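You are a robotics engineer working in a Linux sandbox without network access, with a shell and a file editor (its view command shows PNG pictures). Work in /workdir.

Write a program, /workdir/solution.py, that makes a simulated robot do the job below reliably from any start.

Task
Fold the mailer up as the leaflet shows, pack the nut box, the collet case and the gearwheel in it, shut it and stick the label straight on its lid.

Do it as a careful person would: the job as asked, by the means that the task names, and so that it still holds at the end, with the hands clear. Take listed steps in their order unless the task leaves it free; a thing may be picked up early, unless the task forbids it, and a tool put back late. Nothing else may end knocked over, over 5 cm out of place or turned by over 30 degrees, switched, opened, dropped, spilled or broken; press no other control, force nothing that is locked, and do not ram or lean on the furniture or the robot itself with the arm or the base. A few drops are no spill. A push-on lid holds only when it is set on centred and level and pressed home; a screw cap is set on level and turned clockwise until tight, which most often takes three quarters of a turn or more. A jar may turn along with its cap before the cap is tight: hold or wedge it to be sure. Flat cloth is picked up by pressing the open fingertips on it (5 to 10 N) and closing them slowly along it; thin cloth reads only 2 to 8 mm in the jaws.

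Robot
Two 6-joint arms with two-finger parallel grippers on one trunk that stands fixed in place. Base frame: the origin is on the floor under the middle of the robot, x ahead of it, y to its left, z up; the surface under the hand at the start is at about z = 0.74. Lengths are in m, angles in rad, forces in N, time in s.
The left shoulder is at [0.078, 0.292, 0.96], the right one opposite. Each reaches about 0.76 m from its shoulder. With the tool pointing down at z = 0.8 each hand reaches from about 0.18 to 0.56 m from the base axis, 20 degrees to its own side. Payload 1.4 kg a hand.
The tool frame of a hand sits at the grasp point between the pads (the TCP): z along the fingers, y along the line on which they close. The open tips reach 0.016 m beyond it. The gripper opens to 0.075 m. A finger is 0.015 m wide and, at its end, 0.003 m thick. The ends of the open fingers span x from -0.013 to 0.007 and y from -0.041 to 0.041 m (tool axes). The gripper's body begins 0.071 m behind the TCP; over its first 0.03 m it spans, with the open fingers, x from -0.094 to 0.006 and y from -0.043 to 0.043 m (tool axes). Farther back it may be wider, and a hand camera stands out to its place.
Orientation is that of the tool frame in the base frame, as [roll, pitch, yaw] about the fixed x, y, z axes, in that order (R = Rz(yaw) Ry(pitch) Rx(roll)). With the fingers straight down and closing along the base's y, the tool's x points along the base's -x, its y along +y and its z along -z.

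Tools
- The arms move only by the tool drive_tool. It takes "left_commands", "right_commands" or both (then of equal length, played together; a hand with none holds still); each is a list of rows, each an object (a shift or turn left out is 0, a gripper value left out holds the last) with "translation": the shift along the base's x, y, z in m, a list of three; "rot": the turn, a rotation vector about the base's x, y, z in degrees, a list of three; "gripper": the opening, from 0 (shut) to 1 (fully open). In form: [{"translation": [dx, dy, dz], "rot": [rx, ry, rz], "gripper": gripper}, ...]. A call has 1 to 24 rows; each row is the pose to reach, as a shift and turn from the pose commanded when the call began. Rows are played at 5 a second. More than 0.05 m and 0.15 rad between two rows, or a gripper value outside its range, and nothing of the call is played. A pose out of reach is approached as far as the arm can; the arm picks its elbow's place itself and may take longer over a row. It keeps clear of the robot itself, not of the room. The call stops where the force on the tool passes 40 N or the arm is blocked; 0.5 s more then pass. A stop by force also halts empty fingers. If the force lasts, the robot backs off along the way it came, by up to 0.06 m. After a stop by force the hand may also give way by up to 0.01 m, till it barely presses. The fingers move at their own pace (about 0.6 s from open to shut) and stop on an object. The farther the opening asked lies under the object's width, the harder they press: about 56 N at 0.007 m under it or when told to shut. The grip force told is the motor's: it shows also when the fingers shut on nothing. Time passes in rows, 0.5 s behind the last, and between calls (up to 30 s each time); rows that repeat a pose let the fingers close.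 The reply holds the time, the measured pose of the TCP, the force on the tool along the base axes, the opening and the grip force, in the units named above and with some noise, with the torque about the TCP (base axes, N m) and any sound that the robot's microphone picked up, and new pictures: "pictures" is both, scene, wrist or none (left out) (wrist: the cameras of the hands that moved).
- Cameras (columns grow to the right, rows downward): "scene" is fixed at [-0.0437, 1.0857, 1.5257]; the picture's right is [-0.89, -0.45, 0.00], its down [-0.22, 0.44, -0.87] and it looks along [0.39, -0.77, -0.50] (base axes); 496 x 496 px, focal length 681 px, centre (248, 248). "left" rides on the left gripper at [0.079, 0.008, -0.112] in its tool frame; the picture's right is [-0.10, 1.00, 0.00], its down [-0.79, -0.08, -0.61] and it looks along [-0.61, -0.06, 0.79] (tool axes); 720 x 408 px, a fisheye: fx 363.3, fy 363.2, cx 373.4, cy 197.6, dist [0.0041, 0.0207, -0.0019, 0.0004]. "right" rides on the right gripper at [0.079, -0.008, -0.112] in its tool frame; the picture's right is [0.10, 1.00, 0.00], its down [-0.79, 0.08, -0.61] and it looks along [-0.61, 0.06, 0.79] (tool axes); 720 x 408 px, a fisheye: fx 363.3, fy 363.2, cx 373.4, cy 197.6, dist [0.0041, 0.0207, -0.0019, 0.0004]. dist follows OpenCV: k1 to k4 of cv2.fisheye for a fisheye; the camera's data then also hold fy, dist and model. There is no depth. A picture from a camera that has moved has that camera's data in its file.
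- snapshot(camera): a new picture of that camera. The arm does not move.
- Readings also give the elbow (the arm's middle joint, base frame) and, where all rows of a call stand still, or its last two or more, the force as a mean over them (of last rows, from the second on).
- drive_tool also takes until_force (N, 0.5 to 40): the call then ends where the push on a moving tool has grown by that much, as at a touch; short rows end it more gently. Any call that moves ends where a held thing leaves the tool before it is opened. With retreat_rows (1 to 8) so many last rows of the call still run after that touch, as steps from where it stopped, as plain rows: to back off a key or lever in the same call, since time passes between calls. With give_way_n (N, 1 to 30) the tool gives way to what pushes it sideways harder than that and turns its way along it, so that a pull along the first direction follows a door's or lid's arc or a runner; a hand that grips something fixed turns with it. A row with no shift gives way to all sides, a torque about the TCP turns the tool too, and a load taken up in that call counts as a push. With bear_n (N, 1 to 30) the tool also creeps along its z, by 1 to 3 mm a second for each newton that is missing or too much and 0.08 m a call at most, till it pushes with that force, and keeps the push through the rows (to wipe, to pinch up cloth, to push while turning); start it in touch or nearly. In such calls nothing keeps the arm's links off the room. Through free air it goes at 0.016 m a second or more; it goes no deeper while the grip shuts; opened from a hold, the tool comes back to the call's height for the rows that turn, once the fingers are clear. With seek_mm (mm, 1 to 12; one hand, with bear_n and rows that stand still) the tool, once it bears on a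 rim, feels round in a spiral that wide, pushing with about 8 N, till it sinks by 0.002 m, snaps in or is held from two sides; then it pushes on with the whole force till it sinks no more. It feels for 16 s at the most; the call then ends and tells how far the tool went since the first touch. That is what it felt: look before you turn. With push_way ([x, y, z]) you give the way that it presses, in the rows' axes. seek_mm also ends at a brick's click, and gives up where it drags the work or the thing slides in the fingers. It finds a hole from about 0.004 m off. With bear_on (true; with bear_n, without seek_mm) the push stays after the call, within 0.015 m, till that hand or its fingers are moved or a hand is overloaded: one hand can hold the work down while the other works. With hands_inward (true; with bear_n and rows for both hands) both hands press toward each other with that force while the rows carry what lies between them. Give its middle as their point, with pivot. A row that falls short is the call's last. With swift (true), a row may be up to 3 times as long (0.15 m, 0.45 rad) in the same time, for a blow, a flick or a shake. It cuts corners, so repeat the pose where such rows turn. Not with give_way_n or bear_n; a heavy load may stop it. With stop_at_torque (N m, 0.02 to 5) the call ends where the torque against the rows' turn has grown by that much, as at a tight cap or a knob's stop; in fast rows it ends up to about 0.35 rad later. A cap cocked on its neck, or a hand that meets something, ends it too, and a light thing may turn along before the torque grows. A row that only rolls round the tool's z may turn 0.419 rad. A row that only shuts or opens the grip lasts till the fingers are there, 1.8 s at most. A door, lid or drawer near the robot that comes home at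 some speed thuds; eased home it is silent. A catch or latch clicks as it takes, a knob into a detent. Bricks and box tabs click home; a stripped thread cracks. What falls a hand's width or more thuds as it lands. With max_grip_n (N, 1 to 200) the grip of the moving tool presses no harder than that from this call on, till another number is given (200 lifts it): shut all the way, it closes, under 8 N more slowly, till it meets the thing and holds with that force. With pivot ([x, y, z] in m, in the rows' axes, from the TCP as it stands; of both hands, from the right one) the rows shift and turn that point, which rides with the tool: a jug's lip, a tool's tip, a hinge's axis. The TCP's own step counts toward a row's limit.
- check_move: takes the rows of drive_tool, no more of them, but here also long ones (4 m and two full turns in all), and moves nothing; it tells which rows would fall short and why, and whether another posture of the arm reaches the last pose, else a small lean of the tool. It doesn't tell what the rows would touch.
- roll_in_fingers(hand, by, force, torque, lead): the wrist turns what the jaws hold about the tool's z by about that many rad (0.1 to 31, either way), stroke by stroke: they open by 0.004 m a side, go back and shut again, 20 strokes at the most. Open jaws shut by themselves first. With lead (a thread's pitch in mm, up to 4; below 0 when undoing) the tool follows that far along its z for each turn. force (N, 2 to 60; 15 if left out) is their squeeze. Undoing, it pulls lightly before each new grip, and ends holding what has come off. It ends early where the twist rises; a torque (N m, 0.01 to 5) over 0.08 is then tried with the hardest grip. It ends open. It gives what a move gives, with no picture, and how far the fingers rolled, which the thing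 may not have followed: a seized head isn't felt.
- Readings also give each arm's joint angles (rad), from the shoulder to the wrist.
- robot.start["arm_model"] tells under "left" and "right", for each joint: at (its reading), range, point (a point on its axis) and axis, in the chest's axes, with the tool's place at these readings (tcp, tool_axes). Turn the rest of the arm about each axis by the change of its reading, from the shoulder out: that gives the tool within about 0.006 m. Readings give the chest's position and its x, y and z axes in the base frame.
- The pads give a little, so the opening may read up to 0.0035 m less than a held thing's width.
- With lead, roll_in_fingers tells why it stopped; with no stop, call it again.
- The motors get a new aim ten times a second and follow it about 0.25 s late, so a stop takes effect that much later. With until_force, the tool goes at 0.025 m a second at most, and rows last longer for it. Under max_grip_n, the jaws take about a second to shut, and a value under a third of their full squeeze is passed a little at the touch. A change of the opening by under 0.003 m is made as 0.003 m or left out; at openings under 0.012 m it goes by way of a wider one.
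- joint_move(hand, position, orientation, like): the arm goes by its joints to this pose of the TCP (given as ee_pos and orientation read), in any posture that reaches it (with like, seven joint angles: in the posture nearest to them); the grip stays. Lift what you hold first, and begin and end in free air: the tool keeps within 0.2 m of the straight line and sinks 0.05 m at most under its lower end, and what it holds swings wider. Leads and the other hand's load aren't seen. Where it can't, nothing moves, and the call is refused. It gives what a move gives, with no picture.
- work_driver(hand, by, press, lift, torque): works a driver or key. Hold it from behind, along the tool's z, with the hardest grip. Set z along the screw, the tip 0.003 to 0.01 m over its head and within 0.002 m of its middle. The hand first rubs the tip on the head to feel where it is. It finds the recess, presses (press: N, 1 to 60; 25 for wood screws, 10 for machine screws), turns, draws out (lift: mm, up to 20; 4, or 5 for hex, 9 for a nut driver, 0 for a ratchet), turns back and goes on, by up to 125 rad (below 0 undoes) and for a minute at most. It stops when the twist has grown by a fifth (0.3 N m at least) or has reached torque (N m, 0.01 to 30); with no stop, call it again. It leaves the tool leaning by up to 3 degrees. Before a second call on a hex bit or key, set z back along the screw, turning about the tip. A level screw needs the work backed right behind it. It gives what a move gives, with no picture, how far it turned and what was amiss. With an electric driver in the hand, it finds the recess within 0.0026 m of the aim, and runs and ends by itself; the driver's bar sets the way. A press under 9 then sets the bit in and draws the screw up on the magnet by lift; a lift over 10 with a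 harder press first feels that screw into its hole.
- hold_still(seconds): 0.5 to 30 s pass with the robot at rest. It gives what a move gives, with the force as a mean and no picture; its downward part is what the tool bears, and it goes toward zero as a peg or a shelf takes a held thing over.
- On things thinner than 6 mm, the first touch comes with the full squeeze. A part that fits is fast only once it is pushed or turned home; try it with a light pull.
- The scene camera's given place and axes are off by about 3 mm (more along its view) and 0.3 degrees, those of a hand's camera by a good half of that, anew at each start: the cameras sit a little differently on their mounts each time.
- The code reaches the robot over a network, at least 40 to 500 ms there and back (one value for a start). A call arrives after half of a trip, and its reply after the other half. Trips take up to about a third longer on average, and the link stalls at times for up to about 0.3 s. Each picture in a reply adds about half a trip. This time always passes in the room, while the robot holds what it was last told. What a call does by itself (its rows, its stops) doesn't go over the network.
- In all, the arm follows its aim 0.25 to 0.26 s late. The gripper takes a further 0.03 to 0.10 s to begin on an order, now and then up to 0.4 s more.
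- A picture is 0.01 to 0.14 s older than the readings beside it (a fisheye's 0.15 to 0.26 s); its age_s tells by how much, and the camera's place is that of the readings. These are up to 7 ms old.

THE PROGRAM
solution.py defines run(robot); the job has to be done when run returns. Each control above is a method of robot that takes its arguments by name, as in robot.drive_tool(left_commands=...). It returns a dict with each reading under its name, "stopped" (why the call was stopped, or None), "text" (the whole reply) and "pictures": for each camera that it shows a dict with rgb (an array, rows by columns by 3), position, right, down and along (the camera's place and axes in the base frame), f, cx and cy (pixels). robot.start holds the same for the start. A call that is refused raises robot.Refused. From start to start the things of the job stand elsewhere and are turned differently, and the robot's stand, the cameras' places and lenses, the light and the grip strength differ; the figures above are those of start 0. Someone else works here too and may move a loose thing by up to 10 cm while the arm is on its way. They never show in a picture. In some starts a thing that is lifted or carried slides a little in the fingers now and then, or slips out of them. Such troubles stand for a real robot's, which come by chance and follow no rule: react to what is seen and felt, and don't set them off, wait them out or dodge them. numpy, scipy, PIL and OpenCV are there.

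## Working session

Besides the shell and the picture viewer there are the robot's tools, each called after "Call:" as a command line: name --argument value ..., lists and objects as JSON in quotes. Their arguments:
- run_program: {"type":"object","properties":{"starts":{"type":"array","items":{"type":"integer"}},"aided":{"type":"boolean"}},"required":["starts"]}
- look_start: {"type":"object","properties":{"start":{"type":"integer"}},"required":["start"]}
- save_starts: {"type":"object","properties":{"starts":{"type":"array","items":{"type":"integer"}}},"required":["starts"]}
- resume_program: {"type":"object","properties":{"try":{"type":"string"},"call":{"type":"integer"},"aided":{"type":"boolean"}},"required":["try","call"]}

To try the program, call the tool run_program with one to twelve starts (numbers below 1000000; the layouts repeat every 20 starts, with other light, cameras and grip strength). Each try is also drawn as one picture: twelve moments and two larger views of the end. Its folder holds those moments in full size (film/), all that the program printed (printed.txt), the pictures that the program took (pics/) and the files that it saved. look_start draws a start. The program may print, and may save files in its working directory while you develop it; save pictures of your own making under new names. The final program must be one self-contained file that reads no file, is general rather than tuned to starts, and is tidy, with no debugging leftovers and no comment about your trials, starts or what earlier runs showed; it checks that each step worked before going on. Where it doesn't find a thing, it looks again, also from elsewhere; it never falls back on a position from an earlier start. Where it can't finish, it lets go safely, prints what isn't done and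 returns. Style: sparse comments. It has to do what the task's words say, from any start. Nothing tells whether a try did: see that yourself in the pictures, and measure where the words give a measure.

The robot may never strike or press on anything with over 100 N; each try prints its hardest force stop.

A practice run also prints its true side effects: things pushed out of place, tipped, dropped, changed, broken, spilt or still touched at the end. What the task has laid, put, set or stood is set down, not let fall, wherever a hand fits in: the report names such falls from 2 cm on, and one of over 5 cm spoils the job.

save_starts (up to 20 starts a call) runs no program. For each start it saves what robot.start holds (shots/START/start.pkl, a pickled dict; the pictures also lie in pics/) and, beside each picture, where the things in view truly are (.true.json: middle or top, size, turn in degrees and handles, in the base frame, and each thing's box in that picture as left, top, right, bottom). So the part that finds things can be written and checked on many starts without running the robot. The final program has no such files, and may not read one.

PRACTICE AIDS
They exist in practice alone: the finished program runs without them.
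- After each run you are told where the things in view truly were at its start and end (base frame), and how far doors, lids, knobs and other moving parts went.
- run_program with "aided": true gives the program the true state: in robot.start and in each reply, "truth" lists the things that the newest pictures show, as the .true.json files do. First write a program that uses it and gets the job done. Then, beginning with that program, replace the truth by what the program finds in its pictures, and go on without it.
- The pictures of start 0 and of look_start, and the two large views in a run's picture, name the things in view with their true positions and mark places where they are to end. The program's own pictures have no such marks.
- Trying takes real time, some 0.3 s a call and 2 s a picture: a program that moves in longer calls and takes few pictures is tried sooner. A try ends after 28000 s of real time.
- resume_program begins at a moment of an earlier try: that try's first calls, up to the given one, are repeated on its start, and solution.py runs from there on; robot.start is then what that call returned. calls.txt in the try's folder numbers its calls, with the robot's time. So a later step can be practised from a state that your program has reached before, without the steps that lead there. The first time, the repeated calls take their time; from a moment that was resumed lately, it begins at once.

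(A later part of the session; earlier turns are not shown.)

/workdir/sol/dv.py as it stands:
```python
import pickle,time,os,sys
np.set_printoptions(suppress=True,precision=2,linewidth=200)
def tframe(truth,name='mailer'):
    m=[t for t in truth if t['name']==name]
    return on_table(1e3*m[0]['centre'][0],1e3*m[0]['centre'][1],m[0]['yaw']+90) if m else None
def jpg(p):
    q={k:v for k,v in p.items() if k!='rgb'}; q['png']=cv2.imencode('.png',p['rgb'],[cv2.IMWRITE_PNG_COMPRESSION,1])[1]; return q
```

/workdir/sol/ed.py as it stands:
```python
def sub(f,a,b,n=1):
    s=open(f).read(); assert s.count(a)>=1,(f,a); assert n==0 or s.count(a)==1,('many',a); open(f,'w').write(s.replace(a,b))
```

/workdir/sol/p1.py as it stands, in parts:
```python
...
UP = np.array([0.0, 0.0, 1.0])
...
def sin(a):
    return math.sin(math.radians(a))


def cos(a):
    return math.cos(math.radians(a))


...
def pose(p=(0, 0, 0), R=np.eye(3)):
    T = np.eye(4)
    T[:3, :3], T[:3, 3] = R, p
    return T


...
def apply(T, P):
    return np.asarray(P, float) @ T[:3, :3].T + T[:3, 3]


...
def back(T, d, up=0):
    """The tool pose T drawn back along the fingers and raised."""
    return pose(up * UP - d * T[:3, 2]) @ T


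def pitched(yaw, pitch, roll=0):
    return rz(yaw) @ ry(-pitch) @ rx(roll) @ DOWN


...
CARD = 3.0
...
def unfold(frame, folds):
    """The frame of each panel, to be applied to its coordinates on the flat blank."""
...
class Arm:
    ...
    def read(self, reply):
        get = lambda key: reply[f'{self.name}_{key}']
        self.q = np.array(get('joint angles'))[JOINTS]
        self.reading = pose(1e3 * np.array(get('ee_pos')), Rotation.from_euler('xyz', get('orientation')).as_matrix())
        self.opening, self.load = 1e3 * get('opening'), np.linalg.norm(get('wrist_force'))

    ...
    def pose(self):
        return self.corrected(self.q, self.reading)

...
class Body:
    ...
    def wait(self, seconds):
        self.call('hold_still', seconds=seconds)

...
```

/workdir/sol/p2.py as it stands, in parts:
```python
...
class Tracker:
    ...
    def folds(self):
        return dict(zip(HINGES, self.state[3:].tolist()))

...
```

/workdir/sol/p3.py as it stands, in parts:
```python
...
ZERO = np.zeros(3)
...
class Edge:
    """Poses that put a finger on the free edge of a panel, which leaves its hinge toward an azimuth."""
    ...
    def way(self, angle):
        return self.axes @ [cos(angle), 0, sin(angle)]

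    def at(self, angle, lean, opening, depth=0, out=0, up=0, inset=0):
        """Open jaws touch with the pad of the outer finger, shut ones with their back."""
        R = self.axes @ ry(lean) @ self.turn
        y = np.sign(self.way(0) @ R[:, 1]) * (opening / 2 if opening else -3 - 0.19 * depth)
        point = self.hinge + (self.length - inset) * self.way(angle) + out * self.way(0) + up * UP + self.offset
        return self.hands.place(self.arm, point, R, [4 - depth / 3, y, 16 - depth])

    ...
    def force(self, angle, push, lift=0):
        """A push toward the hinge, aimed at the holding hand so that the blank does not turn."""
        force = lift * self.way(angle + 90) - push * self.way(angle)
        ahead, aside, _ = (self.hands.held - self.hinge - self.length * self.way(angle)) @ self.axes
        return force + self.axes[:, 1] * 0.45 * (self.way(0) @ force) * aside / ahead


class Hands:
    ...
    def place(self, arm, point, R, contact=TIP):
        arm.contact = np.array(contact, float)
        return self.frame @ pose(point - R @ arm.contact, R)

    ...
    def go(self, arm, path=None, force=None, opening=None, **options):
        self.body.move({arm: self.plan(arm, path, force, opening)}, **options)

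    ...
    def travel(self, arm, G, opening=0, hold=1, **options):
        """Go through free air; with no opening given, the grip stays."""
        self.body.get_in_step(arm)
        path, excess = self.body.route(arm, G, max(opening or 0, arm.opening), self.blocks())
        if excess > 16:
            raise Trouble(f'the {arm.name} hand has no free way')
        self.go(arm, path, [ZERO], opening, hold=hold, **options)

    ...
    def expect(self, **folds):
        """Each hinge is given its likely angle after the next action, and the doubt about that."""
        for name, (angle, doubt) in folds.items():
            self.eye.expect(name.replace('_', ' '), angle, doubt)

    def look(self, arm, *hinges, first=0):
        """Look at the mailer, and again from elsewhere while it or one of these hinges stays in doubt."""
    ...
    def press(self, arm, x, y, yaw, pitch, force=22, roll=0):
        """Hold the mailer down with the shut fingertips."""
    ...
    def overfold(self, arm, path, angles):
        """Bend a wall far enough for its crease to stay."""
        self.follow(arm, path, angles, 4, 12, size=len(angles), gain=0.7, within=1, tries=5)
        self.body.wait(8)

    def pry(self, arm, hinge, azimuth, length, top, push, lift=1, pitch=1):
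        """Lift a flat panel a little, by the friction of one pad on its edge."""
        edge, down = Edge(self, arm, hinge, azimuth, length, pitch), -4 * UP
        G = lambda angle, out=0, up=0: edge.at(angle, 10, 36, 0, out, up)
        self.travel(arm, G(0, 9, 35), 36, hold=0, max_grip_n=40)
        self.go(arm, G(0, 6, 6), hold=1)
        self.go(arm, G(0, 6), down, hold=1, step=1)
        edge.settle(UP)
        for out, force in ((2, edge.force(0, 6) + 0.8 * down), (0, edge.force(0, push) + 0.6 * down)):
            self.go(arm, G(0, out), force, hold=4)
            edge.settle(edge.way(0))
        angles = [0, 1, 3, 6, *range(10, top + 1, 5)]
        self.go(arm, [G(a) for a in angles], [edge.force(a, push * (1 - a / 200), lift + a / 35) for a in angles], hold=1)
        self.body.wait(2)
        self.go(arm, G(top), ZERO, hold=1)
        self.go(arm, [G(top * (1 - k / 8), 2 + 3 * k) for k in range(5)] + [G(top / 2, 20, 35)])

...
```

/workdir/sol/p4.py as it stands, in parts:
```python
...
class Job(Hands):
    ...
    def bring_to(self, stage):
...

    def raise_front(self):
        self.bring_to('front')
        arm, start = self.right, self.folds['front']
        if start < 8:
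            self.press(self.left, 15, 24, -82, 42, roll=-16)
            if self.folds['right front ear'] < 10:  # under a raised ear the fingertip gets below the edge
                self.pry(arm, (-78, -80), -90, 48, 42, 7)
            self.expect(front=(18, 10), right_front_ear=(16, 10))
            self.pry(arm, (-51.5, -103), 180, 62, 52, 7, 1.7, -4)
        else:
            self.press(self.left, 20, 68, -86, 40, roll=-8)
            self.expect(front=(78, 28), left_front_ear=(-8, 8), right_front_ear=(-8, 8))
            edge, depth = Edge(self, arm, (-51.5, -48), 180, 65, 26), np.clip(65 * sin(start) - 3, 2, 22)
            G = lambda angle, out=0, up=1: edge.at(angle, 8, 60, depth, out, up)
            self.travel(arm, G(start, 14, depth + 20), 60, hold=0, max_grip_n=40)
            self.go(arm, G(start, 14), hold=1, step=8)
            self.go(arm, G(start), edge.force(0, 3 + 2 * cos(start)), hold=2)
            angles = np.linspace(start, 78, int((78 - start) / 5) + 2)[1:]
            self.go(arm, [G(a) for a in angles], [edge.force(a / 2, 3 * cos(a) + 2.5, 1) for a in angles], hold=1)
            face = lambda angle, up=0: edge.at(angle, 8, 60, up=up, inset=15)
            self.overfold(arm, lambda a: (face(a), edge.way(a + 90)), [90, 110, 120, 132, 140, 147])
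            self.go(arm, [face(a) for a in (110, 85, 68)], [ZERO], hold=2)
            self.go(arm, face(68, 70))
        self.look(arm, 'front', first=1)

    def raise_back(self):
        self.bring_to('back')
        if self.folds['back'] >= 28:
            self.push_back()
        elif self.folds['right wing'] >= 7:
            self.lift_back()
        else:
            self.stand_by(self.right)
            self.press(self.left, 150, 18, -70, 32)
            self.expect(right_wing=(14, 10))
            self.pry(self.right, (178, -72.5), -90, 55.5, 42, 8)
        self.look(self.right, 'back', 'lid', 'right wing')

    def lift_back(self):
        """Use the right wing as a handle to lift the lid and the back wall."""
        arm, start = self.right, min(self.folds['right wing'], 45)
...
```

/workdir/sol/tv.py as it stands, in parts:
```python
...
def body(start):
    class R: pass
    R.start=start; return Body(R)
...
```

Call:
resume_program --try "110_start8" --call 46 --aided true

```text
start 8: the program ran to its end; ended at 399 s after 169 calls; force stops 0; side effects: spares box is still touched; picture: runs/118_start8/film.png
truly, at the start (base frame, m): mailer middle [0.376, -0.141, 0.741], turned -81.0 degrees; nut box middle [0.44, 0.167, 0.748], turned -107.0 degrees; mailer inside top [0.38, -0.14, 0.743], turned -81.0 degrees; collet case middle [0.338, 0.378, 0.748], turned -127.0 degrees; gearwheel middle [0.311, 0.197, 0.748], turned -37.0 degrees; label middle [0.51, -0.33, 0.806], turned -90.0 degrees; mailer left inner wall middle [0.346, 0.044, 0.741], turned to -0.0 degrees (shut 90.0, open 0.0); mailer left wall top middle [0.352, 0.009, 0.741], turned to -0.0 degrees (shut 90.0, open 0.0); mailer left outer wall middle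 [0.357, -0.026, 0.741], turned to -0.0 degrees (shut 90.0, open 0.0); red gear guard middle [0.29, -0.634, 0.765], turned -90.0 degrees; mailer left front ear middle [0.278, -0.053, 0.741], turned to -0.0 degrees (shut 90.0, open 0.0); mailer left back ear middle [0.441, -0.026, 0.741], turned to 0.0 degrees (shut 90.0, open 0.0); motor module middle [0.19, -0.631, 0.766], turned -90.0 degrees; leaflet middle [0.584, 0.255, 0.873], turned -90.0 degrees; mailer right inner wall middle [0.405, -0.325, 0.741], turned to -0.0 degrees (shut 90.0, open 0.0); mailer left lid wing middle [0.524, -0.02, 0.741], turned to 0.0 degrees (shut 90.0, open 0.0)
truly, at the end (base frame, m): mailer middle [0.385, -0.139, 0.741], turned -78.0 degrees; nut box middle [0.443, 0.205, 0.748], turned -73.0 degrees; mailer inside top [0.388, -0.138, 0.743], turned -78.0 degrees; collet case middle [0.338, 0.378, 0.748], turned -127.0 degrees; gearwheel middle [0.295, 0.216, 0.748], turned -47.0 degrees; label middle [0.51, -0.33, 0.806], turned -90.0 degrees; mailer front wall middle [0.303, -0.157, 0.741], turned to -0.0 degrees (shut 90.0, open 0.0); mailer back wall middle [0.467, -0.121, 0.742], turned to 0.0 degrees (shut 90.0, open 0.0); mailer left outer wall middle [0.36, -0.026, 0.742], turned to 0.0 degrees (shut 90.0, open 0.0); mailer left back ear middle [0.443, -0.021, 0.742], turned to 0.1 degrees (shut 90.0, open 0.0); mailer right front ear middle [0.326, -0.257, 0.742], turned to 0.0 degrees (shut 90.0, open 0.0); mailer left wall top middle [0.352, 0.009, 0.742], turned to -0.0 degrees (shut 90.0, open 0.0); mailer left front ear middle [0.282, -0.057, 0.742], turned to 0.0 degrees (shut 90.0, open 0.0); mailer lid middle [0.547, -0.103, 0.742], turned to -0.0 degrees (shut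 90.0, open 0.0); mailer left inner wall middle [0.344, 0.043, 0.742], turned to -0.0 degrees (shut 90.0, open 0.0); mailer right back ear middle [0.487, -0.221, 0.742], turned to 0.0 degrees (shut 90.0, open 0.0)
truly, parts that move: mailer left inner wall turns from 90 (shut) to 0 (open) degrees: -0 at the start, -0 to -0 on the way, -0 at the end; mailer left wall top turns from 90 (shut) to 0 (open) degrees: -0 at the start, -0 to -0 on the way, -0 at the end; mailer left outer wall turns from 90 (shut) to 0 (open) degrees: -0 at the start, -0 to -0 on the way, 0 at the end; mailer left front ear turns from 90 (shut) to 0 (open) degrees: -0 at the start, -0 to -0 on the way, 0 at the end; mailer left back ear turns from 90 (shut) to 0 (open) degrees: 0 at the start, 0 to 0.1 on the way, 0.1 at the end; mailer right inner wall turns from 90 (shut) to 0 (open) degrees: -0 at the start, -0 to -0 on the way, -0 at the end; mailer left lid wing turns from 90 (shut) to 0 (open) degrees: 0 at the start, 0 to 0 on the way, 0 at the end; mailer right front ear turns from 90 (shut) to 0 (open) degrees: -0 at the start, -0 to -0 on the way, 0 at the end
from 110_start8 46
{'side': 1.2} at [-115.4  -28.5    0.8] slip after rise 11.0 dy -0.1 rest 0.1
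{'side': 0} at [-113.3  -29.5    0.4] slip after rise 13.1 dy -0.5 rest -0.0
{'side': -1} at [-112.2  -30.3    0.4] slip after rise 11.7 dy -2.0 rest 0.0
{'y': -6.5, 'length': 58, 'side': -0.5} at [-109.9   -1.8    1. ] slip after rise 9.7 dy 0.3 rest 0.0
{'side': -0.5, 'lean': 3} at [-108.4  -30.2    1.1] slip after rise 10.6 dy -1.0 rest 0.0
{'side': -0.5, 'lean': -4} at [-58.4 -23.5   8. ] held after rise 19.9 dy -2.2 peak 0.0 rest 0.0
{'side': -0.5, 'pitch': -8} at [-107.7  -26.     2.4] slip after rise 4.0 dy -2.7 rest 0.9
{'side': -0.5, 'pitch': 8} at [-105.3  -31.7    2.7] slip after rise 0.8 dy -1.1 rest 0.5
{'side': -0.5, 'lean': 20} at [-86.3 -20.2  14. ] slip after rise 0.0 dy 0.0 rest 0.5
{'side': -0.5, 'yaw': 20} at [-78.2 -19.6  12.4] slip after rise 0.0 dy 0.0 rest -0.0
{'side': -0.5, 'lean': 1, 'down': 9} at [-104.4  -27.4    1.4] slip after rise 0.0 dy 0.0 rest -0.0
```

```bash
cd /workdir/sol; export OMP_NUM_THREADS=1 OPENBLAS_NUM_THREADS=1; python3 - <<'EOF'
from ed import sub
sub('p4.py',"""            self.press(self.left, 15, 24, -82, 42, roll=-16)
            if self.folds['right front ear'] < 10:  # under a raised ear the fingertip gets below the edge
                self.pry(arm, (-78, -80), -90, 48, 42, 7)
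            self.expect(front=(18, 10), right_front_ear=(16, 10))
            self.pry(arm, (-51.5, -103), 180, 62, 52, 7, 1.7, -4)
""","""            self.press(self.left, 15, 10, -82, 42, roll=-16)
            self.pry(arm, (-78, -80), -90, 48, 28, 7)  # a slightly creased ear lets the fingertip under its edge
            self.expect(front=(18, 10), right_front_ear=(7, 4))
            self.pry(arm, (-51.5, -109), 180, 62, 50, 6.5, 1.7, -4)
""")
sub('p3.py',"0.45 * (self.way(0) @ force) * aside / ahead","0.45 * (self.way(0) @ force) * np.clip(aside / ahead, -0.5, 0.5)")
sub('p3.py',"angles = [0, 1, 3, 6, *range(10, top + 1, 5)]","angles = [0, 1, 3, 6, *range(10, top - 2, 5), top]")
EOF
grep -n "self.pry" p4.py; sed -i 's/55.5, 42, 8)/55.5, 40, 8)/' p4.py; ./mk LAST=2 TMAX=330 FIX=15 cp=110_8:46
```

```text
340:            self.pry(arm, (-78, -80), -90, 48, 28, 7)  # a slightly creased ear lets the fingertip under its edge
342:            self.pry(arm, (-51.5, -109), 180, 62, 50, 6.5, 1.7, -4)
369:            self.pry(self.right, (178, -72.5), -90, 55.5, 42, 8)
499:            self.pry(arm, (-33, s * 153.5), s * 90, 64.6, 50, 8)
resume 110_start8 at call 46 raising the front wall
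```

Call:
resume_program --try "110_start8" --call 46 --aided true

```text
start 8: the program ran to its end; ended at 250 s after 51 calls; force stops 0; side effects: spares box is still touched; picture: runs/119_start8/film.png
truly, at the start (base frame, m): mailer middle [0.376, -0.141, 0.741], turned -81.0 degrees; nut box middle [0.44, 0.167, 0.748], turned -107.0 degrees; mailer inside top [0.38, -0.14, 0.743], turned -81.0 degrees; collet case middle [0.338, 0.378, 0.748], turned -127.0 degrees; gearwheel middle [0.311, 0.197, 0.748], turned -37.0 degrees; label middle [0.51, -0.33, 0.806], turned -90.0 degrees; mailer left inner wall middle [0.346, 0.044, 0.741], turned to -0.0 degrees (shut 90.0, open 0.0); mailer left wall top middle [0.352, 0.009, 0.741], turned to -0.0 degrees (shut 90.0, open 0.0); mailer left outer wall middle [0.357, -0.026, 0.741], turned to -0.0 degrees (shut 90.0, open 0.0); red gear guard middle [0.29, -0.634, 0.765], turned -90.0 degrees; mailer left front ear middle [0.278, -0.053, 0.741], turned to -0.0 degrees (shut 90.0, open 0.0); mailer left back ear middle [0.441, -0.026, 0.741], turned to 0.0 degrees (shut 90.0, open 0.0); motor module middle [0.19, -0.631, 0.766], turned -90.0 degrees; leaflet middle [0.584, 0.255, 0.873], turned -90.0 degrees; mailer right inner wall middle [0.405, -0.325, 0.741], turned to -0.0 degrees (shut 90.0, open 0.0); mailer left lid wing middle [0.524, -0.02, 0.741], turned to 0.0 degrees (shut 90.0, open 0.0)
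truly, at the end (base frame, m): mailer middle [0.385, -0.139, 0.741], turned -76.0 degrees; nut box middle [0.443, 0.205, 0.748], turned -73.0 degrees; mailer inside top [0.389, -0.138, 0.743], turned -76.0 degrees; collet case middle [0.338, 0.378, 0.748], turned -127.0 degrees; gearwheel middle [0.295, 0.216, 0.748], turned -47.0 degrees; label middle [0.51, -0.33, 0.806], turned -90.0 degrees; mailer left outer wall middle [0.357, -0.027, 0.741], turned to 0.0 degrees (shut 90.0, open 0.0); mailer left back ear middle [0.44, -0.02, 0.742], turned to 1.4 degrees (shut 90.0, open 0.0); mailer left wall top middle [0.348, 0.008, 0.742], turned to 0.0 degrees (shut 90.0, open 0.0); mailer left front ear middle [0.304, -0.054, 0.772], turned to -9.8 degrees (shut 90.0, open 0.0); mailer back wall middle [0.467, -0.119, 0.742], turned to 0.0 degrees (shut 90.0, open 0.0); mailer left inner wall middle [0.339, 0.042, 0.742], turned to -0.0 degrees (shut 90.0, open 0.0); mailer front wall middle [0.333, -0.152, 0.774], turned to 86.2 degrees (shut 90.0, open 0.0); mailer left lid wing middle [0.523, -0.006, 0.742], turned to 1.3 degrees (shut 90.0, open 0.0); mailer lid middle [0.546, -0.099, 0.742], turned to -0.0 degrees (shut 90.0, open 0.0); mailer right front ear middle [0.356, -0.252, 0.772], turned to -5.9 degrees (shut 90.0, open 0.0)
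truly, parts that move: mailer left inner wall turns from 90 (shut) to 0 (open) degrees: -0 at the start, -0 to -0 on the way, -0 at the end; mailer left wall top turns from 90 (shut) to 0 (open) degrees: -0 at the start, -0 to -0 on the way, 0 at the end; mailer left outer wall turns from 90 (shut) to 0 (open) degrees: -0 at the start, -0 to -0 on the way, 0 at the end; mailer left front ear turns from 90 (shut) to 0 (open) degrees: -0 at the start, -23.1 to -0 on the way, -9.8 at the end; mailer left back ear turns from 90 (shut) to 0 (open) degrees: 0 at the start, 0 to 1.4 on the way, 1.4 at the end; mailer right inner wall turns from 90 (shut) to 0 (open) degrees: -0 at the start, -0 to -0 on the way, -0 at the end; mailer left lid wing turns from 90 (shut) to 0 (open) degrees: 0 at the start, 0 to 1.3 on the way, 1.3 at the end; mailer right front ear turns from 90 (shut) to 0 (open) degrees: -0 at the start, -23.2 to 33.3 on the way, -5.9 at the end
from 110_start8 46
last t249 troubles 0
```

```bash
cd /workdir/sol; export OMP_NUM_THREADS=1 OPENBLAS_NUM_THREADS=1; python3 rp.py 119_8 a;  python3 rp.py 119_8 c 54 99 | cut -c1-150 | grep -E "snap|1123|1126|follow"
```

```text
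== 119_start8 last t249
2@46 Rfe15^33 front18^39 | 2@76 Rfe-6 front86^144 Lfe-10
56 148 raise_front:1505.pry:1123  r(-78,-130,1) lag(-2,-5,-0) z1.2 f(1,6,-3) o36  
57 150 raise_front:1505.pry:1123  r(-78,-123,1) lag(-2,1,-0) z1.1 f(2,7,-2) o37  
58 153 raise_front:1505.pry:1126  r(-78,-118,23) lag(-2,2,2) z21.7 f(1,6,-1) o37  
59 153 pry:1127.wait:314 snap M(-8,-15,-3,0) Rfe25 
67 174 raise_front:1507.pry:1123  r(-116,-109,0) lag(-3,-5,-1) z1.2 f(6,1,-3) o37  
68 176 raise_front:1507.pry:1123  r(-110,-109,0) lag(2,-5,0) z0.0 f(6,1,-2) o37  
69 180 raise_front:1507.pry:1126  r(-90,-109,48) lag(-4,-4,3) z45.0 f(6,1,-2) o36  
70 180 pry:1127.wait:314 snap M(-4,-13,-1,0) Rfe33 front39 
76 197 look:1015.snap:986 snap M(-3,-13,-1,0) front18 Rfe15 
88 226 overfold:1111.follow:1101  r(-10,-48,27) lag(3,0,-6) z33.2 f(2,-0,-3) o60  
89 227 overfold:1111.follow:1101  r(-10,-48,27) lag(0,1,-3) z30.4 f(5,-0,-7) o60  
90 229 overfold:1111.follow:1101  r(-10,-48,27) lag(-1,1,-2) z29.6 f(6,-0,-9) o60  
91 230 overfold:1111.follow:1101  r(-10,-48,27) lag(-2,1,-2) z29.0 f(6,-0,-10) o60  
92 230 overfold:1112.wait:314 snap M(-4,-15,0,0) Lfe-21 front144 Rfe-22 
97 249 look:1015.snap:986 snap M(-4,-15,0,0) Lfe-10 front86 Rfe-6 
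```

```bash
cd /workdir/sol; export OMP_NUM_THREADS=1 OPENBLAS_NUM_THREADS=1; python3 - <<'EOF'
from ed import sub
s=open('p4.py').read(); a=s.index("    def raise_front(self):"); b=s.index("    def raise_back(self):")
s=s[:a]+'''    def raise_front(self):
        self.bring_to('front')
        arm, start, ear = self.right, self.folds['front'], self.folds['right front ear']
        if start < 5:
            self.press(self.left, 15, 10, -82, 42, roll=-16)
            self.pry(arm, (-78, -80), -90, 48, 32 if ear > 4 else 28, 7)  # lets the fingertip under the ear's edge
            self.expect(front=(10, 7), right_front_ear=(9, 5))
            self.pry(arm, (-51.5, -108), 180, 62, 36, 6.5, 1.7, -4)
        else:
            self.press(self.left, 20, 68, -86, 40, roll=-8)
            if start > 45 and ear > 4:
                self.flatten_ear(arm, start)
            self.expect(front=(78, 28), left_front_ear=(-8, 8), right_front_ear=(-2, 12))
            self.push_front(arm, start)
        self.look(arm, 'front', first=1)

    def flatten_ear(self, arm, wall):
        """A creased ear props the front wall on the side panel, so it is pushed back."""
        def G(ear):
            T = unfold(pose(), {'front': wall, 'right front ear': ear})['right front ear']
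            return self.place(arm, apply(T, [-70, -126, CARD]) + [3, 0, 0], pitched(90, 10), [4, 0, 16])

        self.travel(arm, back(G(45), 0, 55), hold=0, max_grip_n=20)
        self.go(arm, G(45), hold=1, step=15)
        self.go(arm, [G(20), G(-12)], (-5, 0, -1), hold=2, step=5)
        self.body.wait(4)
        self.go(arm, [G(30), back(G(30), 0, 55)], [ZERO])

    def push_front(self, arm, start):
        edge, depth = Edge(self, arm, (-51.5, -48), 180, 65, 26), min(65 * sin(start), 22)
        G = lambda angle, out=0, up=0: edge.at(angle, 8, 60, depth, out, up)
        down = -2.5 * UP * (start < 12)
        self.travel(arm, G(start, 14, depth + 20), 60, hold=0, max_grip_n=40)
        self.go(arm, G(start, 12), down, hold=1, step=6)
        self.go(arm, G(start), edge.force(0, 3.5 + 2 * cos(start)) + down / 2, hold=2)
        angles = np.linspace(start, 78, int((78 - start) / 5) + 2)[1:]
        self.go(arm, [G(a) for a in angles], [edge.force(a / 2, 3.5 * cos(a) + 2.5, 1) for a in angles], hold=1)
        face = lambda angle, up=0: edge.at(angle, 8, 60, up=up, inset=13)
        self.overfold(arm, lambda a: (face(a), edge.way(min(a, 138) + 90)), [90, 110, 120, 132, 140, 147])
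        self.go(arm, [face(a) for a in (110, 85, 68)], [ZERO], hold=2)
        self.go(arm, face(68, 70))

'''+s[b:]
open('p4.py','w').write(s)
EOF
STOP=front ONLY='raise_front.(p|fl)' python3 dry.py 2 7 17 6 8 13 | sed 's/.*t [0-9]*; //'; ./mk LAST=2 TMAX=400 FIX=15 cp=116_8:98
```

```text
resume 116_start8 at call 98 raising the front wall
```

Call:
resume_program --try "116_start8" --call 98 --aided true

```text
start 8: the program ran to its end; ended at 401 s after 50 calls; force stops 0; side effects: spares box is still touched; picture: runs/120_start8/film.png
truly, at the start (base frame, m): mailer middle [0.376, -0.141, 0.741], turned -81.0 degrees; nut box middle [0.44, 0.167, 0.748], turned -107.0 degrees; mailer inside top [0.38, -0.14, 0.743], turned -81.0 degrees; collet case middle [0.338, 0.378, 0.748], turned -127.0 degrees; gearwheel middle [0.311, 0.197, 0.748], turned -37.0 degrees; label middle [0.51, -0.33, 0.806], turned -90.0 degrees; mailer left inner wall middle [0.346, 0.044, 0.741], turned to -0.0 degrees (shut 90.0, open 0.0); mailer left wall top middle [0.352, 0.009, 0.741], turned to -0.0 degrees (shut 90.0, open 0.0); mailer left outer wall middle [0.357, -0.026, 0.741], turned to -0.0 degrees (shut 90.0, open 0.0); red gear guard middle [0.29, -0.634, 0.765], turned -90.0 degrees; mailer left front ear middle [0.278, -0.053, 0.741], turned to -0.0 degrees (shut 90.0, open 0.0); mailer left back ear middle [0.441, -0.026, 0.741], turned to 0.0 degrees (shut 90.0, open 0.0); motor module middle [0.19, -0.631, 0.766], turned -90.0 degrees; leaflet middle [0.584, 0.255, 0.873], turned -90.0 degrees; mailer right inner wall middle [0.405, -0.325, 0.741], turned to -0.0 degrees (shut 90.0, open 0.0); mailer left lid wing middle [0.524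, -0.02, 0.741], turned to 0.0 degrees (shut 90.0, open 0.0)
truly, at the end (base frame, m): mailer middle [0.364, -0.096, 0.741], turned -90.0 degrees; nut box middle [0.443, 0.205, 0.748], turned -73.0 degrees; mailer inside top [0.368, -0.096, 0.743], turned -90.0 degrees; collet case middle [0.338, 0.378, 0.748], turned -127.0 degrees; gearwheel middle [0.295, 0.216, 0.748], turned -47.0 degrees; label middle [0.51, -0.33, 0.806], turned -90.0 degrees; mailer left outer wall middle [0.365, 0.02, 0.742], turned to 0.8 degrees (shut 90.0, open 0.0); mailer left back ear middle [0.447, 0.006, 0.742], turned to 1.1 degrees (shut 90.0, open 0.0); mailer right front ear middle [0.287, -0.198, 0.761], turned to 0.5 degrees (shut 90.0, open 0.0); mailer left wall top middle [0.365, 0.056, 0.742], turned to 0.2 degrees (shut 90.0, open 0.0); mailer front wall middle [0.287, -0.095, 0.761], turned to 38.4 degrees (shut 90.0, open 0.0); mailer right outer wall middle [0.363, -0.212, 0.742], turned to 0.0 degrees (shut 90.0, open 0.0); mailer left front ear middle [0.289, 0.007, 0.761], turned to 0.0 degrees (shut 90.0, open 0.0); mailer back wall middle [0.448, -0.097, 0.741], turned to -0.0 degrees (shut 90.0, open 0.0); mailer left inner wall middle [0.365, 0.091, 0.743], turned to 0.2 degrees (shut 90.0, open 0.0); mailer right wall top middle [0.363, -0.248, 0.742], turned to 0.8 degrees (shut 90.0, open 0.0)
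truly, parts that move: mailer left inner wall turns from 90 (shut) to 0 (open) degrees: -0 at the start, -0 to 0.2 on the way, 0.2 at the end; mailer left wall top turns from 90 (shut) to 0 (open) degrees: -0 at the start, -0 to 0.2 on the way, 0.2 at the end; mailer left outer wall turns from 90 (shut) to 0 (open) degrees: -0 at the start, -0.2 to 1.2 on the way, 0.8 at the end; mailer left front ear turns from 90 (shut) to 0 (open) degrees: -0 at the start, -0 to -0 on the way, 0 at the end; mailer left back ear turns from 90 (shut) to 0 (open) degrees: 0 at the start, 0 to 1.1 on the way, 1.1 at the end; mailer right inner wall turns from 90 (shut) to 0 (open) degrees: -0 at the start, -0 to 0.7 on the way, 0.6 at the end; mailer left lid wing turns from 90 (shut) to 0 (open) degrees: 0 at the start, 0 to 0.9 on the way, 0.9 at the end; mailer right front ear turns from 90 (shut) to 0 (open) degrees: -0 at the start, -6 to 35.9 on the way, 0.5 at the end
from 116_start8 98
time at raising the front wall t401 troubles 0
```

```bash
cd /workdir/sol; export OMP_NUM_THREADS=1 OPENBLAS_NUM_THREADS=1; python3 rp.py 120_8 a;  python3 rp.py 120_8 c 54 199 | cut -c1-150 | grep -E "snap|flatt|follow"
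```

```text
== 120_start8 time at raising the front wall t401
2@98 Rfe0^15 front57
115 302 look:1015.snap:986 snap M(-13,-4,3,0) Rfe15 front57 
129 344 look:1015.snap:986 snap M(-11,-5,0,0) Rfe15 front57 
135 363 flatten_ear:1522.travel:976  r(-31,-111,91) lag(-1,1,-1) z91.2 f(0,0,0) o0  
136 365 raise_front:1511.flatten_ear:1523  r(-31,-111,36) lag(-2,-0,-2) z37.8 f(0,0,0) o0  
137 368 raise_front:1511.flatten_ear:1524  r(-66,-125,12) lag(16,2,1) z11.1 f(-5,-0,-1) o0  
138 368 flatten_ear:1525.wait:314 snap M(-9,-11,-3,1) Rfe-5 
139 374 flatten_ear:1525.wait:314 hold  
140 376 raise_front:1511.flatten_ear:1526  r(-39,-119,85) lag(-0,-0,2) z83.2 f(0,0,0) o0  
145 389 overfold:1111.follow:1101  r(-8,-48,28) lag(-17,2,-0) z28.7 f(3,-0,-3) o60  
146 389 overfold:1112.wait:314 snap M(-9,-11,-3,0)  
```

```bash
cd /workdir/sol; export OMP_NUM_THREADS=1 OPENBLAS_NUM_THREADS=1; python3 - <<'EOF'
from ed import sub
sub('p4.py',"""                self.flatten_ear(arm, start)
            self.expect(front=(78, 28), left_front_ear=(-8, 8), right_front_ear=(-2, 12))
            self.push_front(arm, start)
""","""                self.expect(front=(42, 10), right_front_ear=(1, 4))
                self.flatten_ear(arm, start)
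            else:
                self.expect(front=(78, 28), left_front_ear=(-8, 8), right_front_ear=(-2, 12))
                self.push_front(arm, start)
""")
EOF
./mk TMAX=3000 FIX=15 "FILM=('peel_label','lay_label')"
```

```text
(no output)
```

Call:
run_program --starts '[8,22,23,24,25,26,29,31,32,35,37,38]' --aided true

```text
start 8: the program ran to its end; ended at 2146 s after 751 calls; force stops 0; side effects: none; picture: runs/121_start8/film.png
truly, at the start (base frame, m): mailer middle [0.376, -0.141, 0.741], turned -81.0 degrees; nut box middle [0.44, 0.167, 0.748], turned -107.0 degrees; mailer inside top [0.38, -0.14, 0.743], turned -81.0 degrees; collet case middle [0.338, 0.378, 0.748], turned -127.0 degrees; gearwheel middle [0.311, 0.197, 0.748], turned -37.0 degrees; label middle [0.51, -0.33, 0.806], turned -90.0 degrees; mailer left inner wall middle [0.346, 0.044, 0.741], turned to -0.0 degrees (shut 90.0, open 0.0); mailer left wall top middle [0.352, 0.009, 0.741], turned to -0.0 degrees (shut 90.0, open 0.0); mailer left outer wall middle [0.357, -0.026, 0.741], turned to -0.0 degrees (shut 90.0, open 0.0); red gear guard middle [0.29, -0.634, 0.765], turned -90.0 degrees; mailer left front ear middle [0.278, -0.053, 0.741], turned to -0.0 degrees (shut 90.0, open 0.0); mailer left back ear middle [0.441, -0.026, 0.741], turned to 0.0 degrees (shut 90.0, open 0.0); motor module middle [0.19, -0.631, 0.766], turned -90.0 degrees; leaflet middle [0.584, 0.255, 0.873], turned -90.0 degrees; mailer right inner wall middle [0.405, -0.325, 0.741], turned to -0.0 degrees (shut 90.0, open 0.0); mailer left lid wing middle [0.524, -0.02, 0.741], turned to 0.0 degrees (shut 90.0, open 0.0)
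truly, at the end (base frame, m): label middle [0.373, -0.115, 0.807], turned -91.0 degrees; mailer left wall top middle [0.383, -0.037, 0.807], turned to 82.4 degrees (shut 90.0, open 0.0); mailer right wall top middle [0.379, -0.197, 0.807], turned to 88.7 degrees (shut 90.0, open 0.0); mailer left outer wall middle [0.384, -0.034, 0.774], turned to 89.6 degrees (shut 90.0, open 0.0); mailer right outer wall middle [0.379, -0.201, 0.774], turned to 89.6 degrees (shut 90.0, open 0.0); mailer left inner wall middle [0.383, -0.041, 0.776], turned to 96.9 degrees (shut 90.0, open 0.0); mailer right lid wing middle [0.381, -0.19, 0.78], turned to 89.1 degrees (shut 90.0, open 0.0); mailer right inner wall middle [0.379, -0.194, 0.775], turned to 90.7 degrees (shut 90.0, open 0.0); red gear guard middle [0.29, -0.634, 0.765], turned -90.0 degrees; leaflet middle [0.584, 0.255, 0.873], turned -90.0 degrees; mailer lid middle [0.382, -0.117, 0.804], turned to 91.5 degrees (shut 90.0, open 0.0); mailer front wall middle [0.329, -0.116, 0.774], turned to 89.3 degrees (shut 90.0, open 0.0); mailer tuck flap middle [0.332, -0.116, 0.773], turned to 88.1 degrees (shut 90.0, open 0.0); motor module middle [0.19, -0.631, 0.766], turned -90.0 degrees; mailer back wall middle [0.432, -0.119, 0.774], turned to 91.1 degrees (shut 90.0, open 0.0); spindle gear middle [0.4, -0.693, 0.767], turned 0.0 degrees
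truly, parts that move: mailer left inner wall turns from 90 (shut) to 0 (open) degrees: -0 at the start, -0 to 154.4 on the way, 96.9 at the end; mailer left wall top turns from 90 (shut) to 0 (open) degrees: -0 at the start, -0.1 to 83.1 on the way, 82.4 at the end; mailer left outer wall turns from 90 (shut) to 0 (open) degrees: -0 at the start, -0 to 90.4 on the way, 89.6 at the end; mailer left front ear turns from 90 (shut) to 0 (open) degrees: -0 at the start, -17.8 to 139.7 on the way, 89.5 at the end; mailer left back ear turns from 90 (shut) to 0 (open) degrees: 0 at the start, -24.2 to 150.9 on the way, 89.4 at the end; mailer right inner wall turns from 90 (shut) to 0 (open) degrees: -0 at the start, -0 to 154.4 on the way, 90.7 at the end; mailer left lid wing turns from 90 (shut) to 0 (open) degrees: 0 at the start, -0.7 to 162.1 on the way, 95.3 at the end; mailer right front ear turns from 90 (shut) to 0 (open) degrees: -0 at the start, -17.9 to 134.9 on the way, 89.4 at the end
finished t2146 troubles 1

start 22: the program ran to its end; ended at 2200 s after 821 calls; force stops 0; side effects: none; picture: runs/121_start22/film.png
truly, at the start (base frame, m): mailer middle [0.296, -0.203, 0.741], turned -60.0 degrees; nut box middle [0.288, 0.187, 0.748], turned -130.0 degrees; mailer inside top [0.299, -0.201, 0.743], turned -60.0 degrees; collet case middle [0.292, 0.31, 0.748], turned -179.0 degrees; gearwheel middle [0.255, 0.098, 0.748], turned 174.0 degrees; label middle [0.46, -0.38, 0.806], turned -90.0 degrees; leaflet middle [0.498, 0.211, 0.873], turned -91.0 degrees; mailer right outer wall middle [0.354, -0.303, 0.741], turned to -0.0 degrees (shut 90.0, open 0.0); mailer right wall top middle [0.372, -0.334, 0.741], turned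 to -0.0 degrees (shut 90.0, open 0.0); mailer right back ear middle [0.418, -0.25, 0.741], turned to 0.0 degrees (shut 90.0, open 0.0); mailer right front ear middle [0.276, -0.333, 0.741], turned to -0.0 degrees (shut 90.0, open 0.0); mailer right inner wall middle [0.389, -0.365, 0.741], turned to -0.0 degrees (shut 90.0, open 0.0); mailer left lid wing middle [0.391, -0.037, 0.741], turned to 0.0 degrees (shut 90.0, open 0.0); mailer back wall middle [0.368, -0.161, 0.741], turned to -0.0 degrees (shut 90.0, open 0.0); mailer front wall middle [0.223, -0.245, 0.741], turned to 0.0 degrees (shut 90.0, open 0.0); mailer left back ear middle [0.315, -0.073, 0.741], turned to 0.0 degrees (shut 90.0, open 0.0)
truly, at the end (base frame, m): mailer middle [0.395, -0.216, 0.741], turned -89.0 degrees; label middle [0.395, -0.215, 0.806], turned -90.0 degrees; mailer left wall top middle [0.393, -0.136, 0.807], turned to 89.8 degrees (shut 90.0, open 0.0); mailer right wall top middle [0.397, -0.297, 0.807], turned to 89.2 degrees (shut 90.0, open 0.0); mailer left front ear middle [0.364, -0.137, 0.773], turned to 89.4 degrees (shut 90.0, open 0.0); mailer left outer wall middle [0.393, -0.133, 0.774], turned to 89.6 degrees (shut 90.0, open 0.0); mailer right outer wall middle [0.397, -0.3, 0.774], turned to 89.6 degrees (shut 90.0, open 0.0); mailer right lid wing middle [0.398, -0.289, 0.78], turned to 89.1 degrees (shut 90.0, open 0.0); mailer left inner wall middle [0.393, -0.14, 0.775], turned to 89.6 degrees (shut 90.0, open 0.0); mailer left lid wing middle [0.395, -0.146, 0.78], turned to 94.4 degrees (shut 90.0, open 0.0); mailer right inner wall middle [0.397, -0.293, 0.775], turned to 90.2 degrees (shut 90.0, open 0.0); red gear guard middle [0.24, -0.685, 0.765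], turned -90.0 degrees; leaflet middle [0.516, 0.218, 0.873], turned -87.0 degrees; mailer lid middle [0.395, -0.216, 0.804], turned to 91.5 degrees (shut 90.0, open 0.0); mailer front wall middle [0.343, -0.218, 0.774], turned to 89.2 degrees (shut 90.0, open 0.0); spindle gear middle [0.35, -0.743, 0.767], turned 0.0 degrees
truly, parts that move: mailer right outer wall turns from 90 (shut) to 0 (open) degrees: -0 at the start, -0 to 90.4 on the way, 89.6 at the end; mailer right wall top turns from 90 (shut) to 0 (open) degrees: -0 at the start, -0 to 91.4 on the way, 89.2 at the end; mailer right back ear turns from 90 (shut) to 0 (open) degrees: 0 at the start, -16.5 to 143.7 on the way, 89.4 at the end; mailer right front ear turns from 90 (shut) to 0 (open) degrees: -0 at the start, -26.1 to 134.2 on the way, 89.4 at the end; mailer right inner wall turns from 90 (shut) to 0 (open) degrees: -0 at the start, -0 to 154.2 on the way, 90.2 at the end; mailer left lid wing turns from 90 (shut) to 0 (open) degrees: 0 at the start, 0 to 160.6 on the way, 94.4 at the end; mailer back wall turns from 90 (shut) to 0 (open) degrees: -0 at the start, -0 to 143.9 on the way, 91.2 at the end; mailer front wall turns from 90 (shut) to 0 (open) degrees: 0 at the start, 0 to 145.9 on the way, 89.2 at the end
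finished t2200 troubles 1

start 23: the program ran to its end; ended at 1895 s after 711 calls; force stops 0; side effects: none; picture: runs/121_start23/film.png
truly, at the start (base frame, m): mailer middle [0.411, -0.057, 0.741], turned -88.0 degrees; nut box middle [0.427, 0.217, 0.748], turned 173.0 degrees; mailer inside top [0.415, -0.057, 0.743], turned -88.0 degrees; collet case middle [0.338, 0.32, 0.748], turned -30.0 degrees; gearwheel middle [0.333, 0.399, 0.748], turned -42.0 degrees; label middle [0.51, -0.28, 0.806], turned -90.0 degrees; red gear guard middle [0.29, -0.585, 0.765], turned -90.0 degrees; mailer left inner wall middle [0.405, 0.13, 0.741], turned to -0.0 degrees (shut 90.0, open 0.0); motor module middle [0.19, -0.581, 0.766], turned -90.0 degrees; mailer left wall top middle [0.406, 0.095, 0.741], turned to -0.0 degrees (shut 90.0, open 0.0); mailer left front ear middle [0.325, 0.043, 0.741], turned to -0.0 degrees (shut 90.0, open 0.0); leaflet middle [0.585, 0.304, 0.873], turned -89.0 degrees; mailer left outer wall middle [0.407, 0.059, 0.741], turned to -0.0 degrees (shut 90.0, open 0.0); spindle gear middle [0.4, -0.643, 0.767], turned 0.0 degrees; mailer right inner wall middle [0.416, -0.243, 0.741], turned to -0.0 degrees (shut 90.0, open 0.0); headstock middle [0.219, -0.675, 0.776], turned -90.0 degrees
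truly, at the end (base frame, m): label middle [0.388, -0.068, 0.806], turned -93.0 degrees; mailer left wall top middle [0.388, 0.01, 0.807], turned to 89.9 degrees (shut 90.0, open 0.0); mailer right wall top middle [0.385, -0.15, 0.807], turned to 89.4 degrees (shut 90.0, open 0.0); mailer left outer wall middle [0.388, 0.014, 0.774], turned to 89.6 degrees (shut 90.0, open 0.0); mailer right outer wall middle [0.385, -0.154, 0.774], turned to 89.6 degrees (shut 90.0, open 0.0); mailer left lid wing middle [0.39, 0.001, 0.78], turned to 91.7 degrees (shut 90.0, open 0.0); mailer left inner wall middle [0.388, 0.006, 0.775], turned to 89.4 degrees (shut 90.0, open 0.0); mailer right lid wing middle [0.387, -0.142, 0.78], turned to 89.1 degrees (shut 90.0, open 0.0); mailer right inner wall middle [0.385, -0.146, 0.775], turned to 90.0 degrees (shut 90.0, open 0.0); red gear guard middle [0.29, -0.585, 0.765], turned -90.0 degrees; leaflet middle [0.585, 0.304, 0.873], turned -89.0 degrees; mailer lid middle [0.387, -0.07, 0.804], turned to 91.5 degrees (shut 90.0, open 0.0); mailer front wall middle [0.334, -0.069, 0.774], turned to 89.2 degrees (shut 90.0, open 0.0); mailer tuck flap middle [0.337, -0.069, 0.773], turned to 88.1 degrees (shut 90.0, open 0.0); motor module middle [0.19, -0.581, 0.766], turned -90.0 degrees; mailer back wall middle [0.437, -0.071, 0.774], turned to 91.2 degrees (shut 90.0, open 0.0)
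truly, parts that move: mailer left inner wall turns from 90 (shut) to 0 (open) degrees: -0 at the start, -0 to 154.4 on the way, 89.4 at the end; mailer left wall top turns from 90 (shut) to 0 (open) degrees: -0 at the start, -0.1 to 90.9 on the way, 89.9 at the end; mailer left front ear turns from 90 (shut) to 0 (open) degrees: -0 at the start, -20.1 to 143.6 on the way, 89.4 at the end; mailer left outer wall turns from 90 (shut) to 0 (open) degrees: -0 at the start, -0 to 90.4 on the way, 89.6 at the end; mailer right inner wall turns from 90 (shut) to 0 (open) degrees: -0 at the start, -0 to 154.3 on the way, 90 at the end; mailer right front ear turns from 90 (shut) to 0 (open) degrees: -0 at the start, -20.1 to 135.6 on the way, 89.4 at the end; mailer right wall top turns from 90 (shut) to 0 (open) degrees: -0 at the start, -0 to 91.4 on the way, 89.4 at the end; mailer right outer wall turns from 90 (shut) to 0 (open) degrees: -0 at the start, -0 to 90.4 on the way, 89.6 at the end
finished t1895 troubles 0

start 24: the program ran to its end; ended at 2115 s after 762 calls; force stops 0; side effects: none; picture: runs/121_start24/film.png
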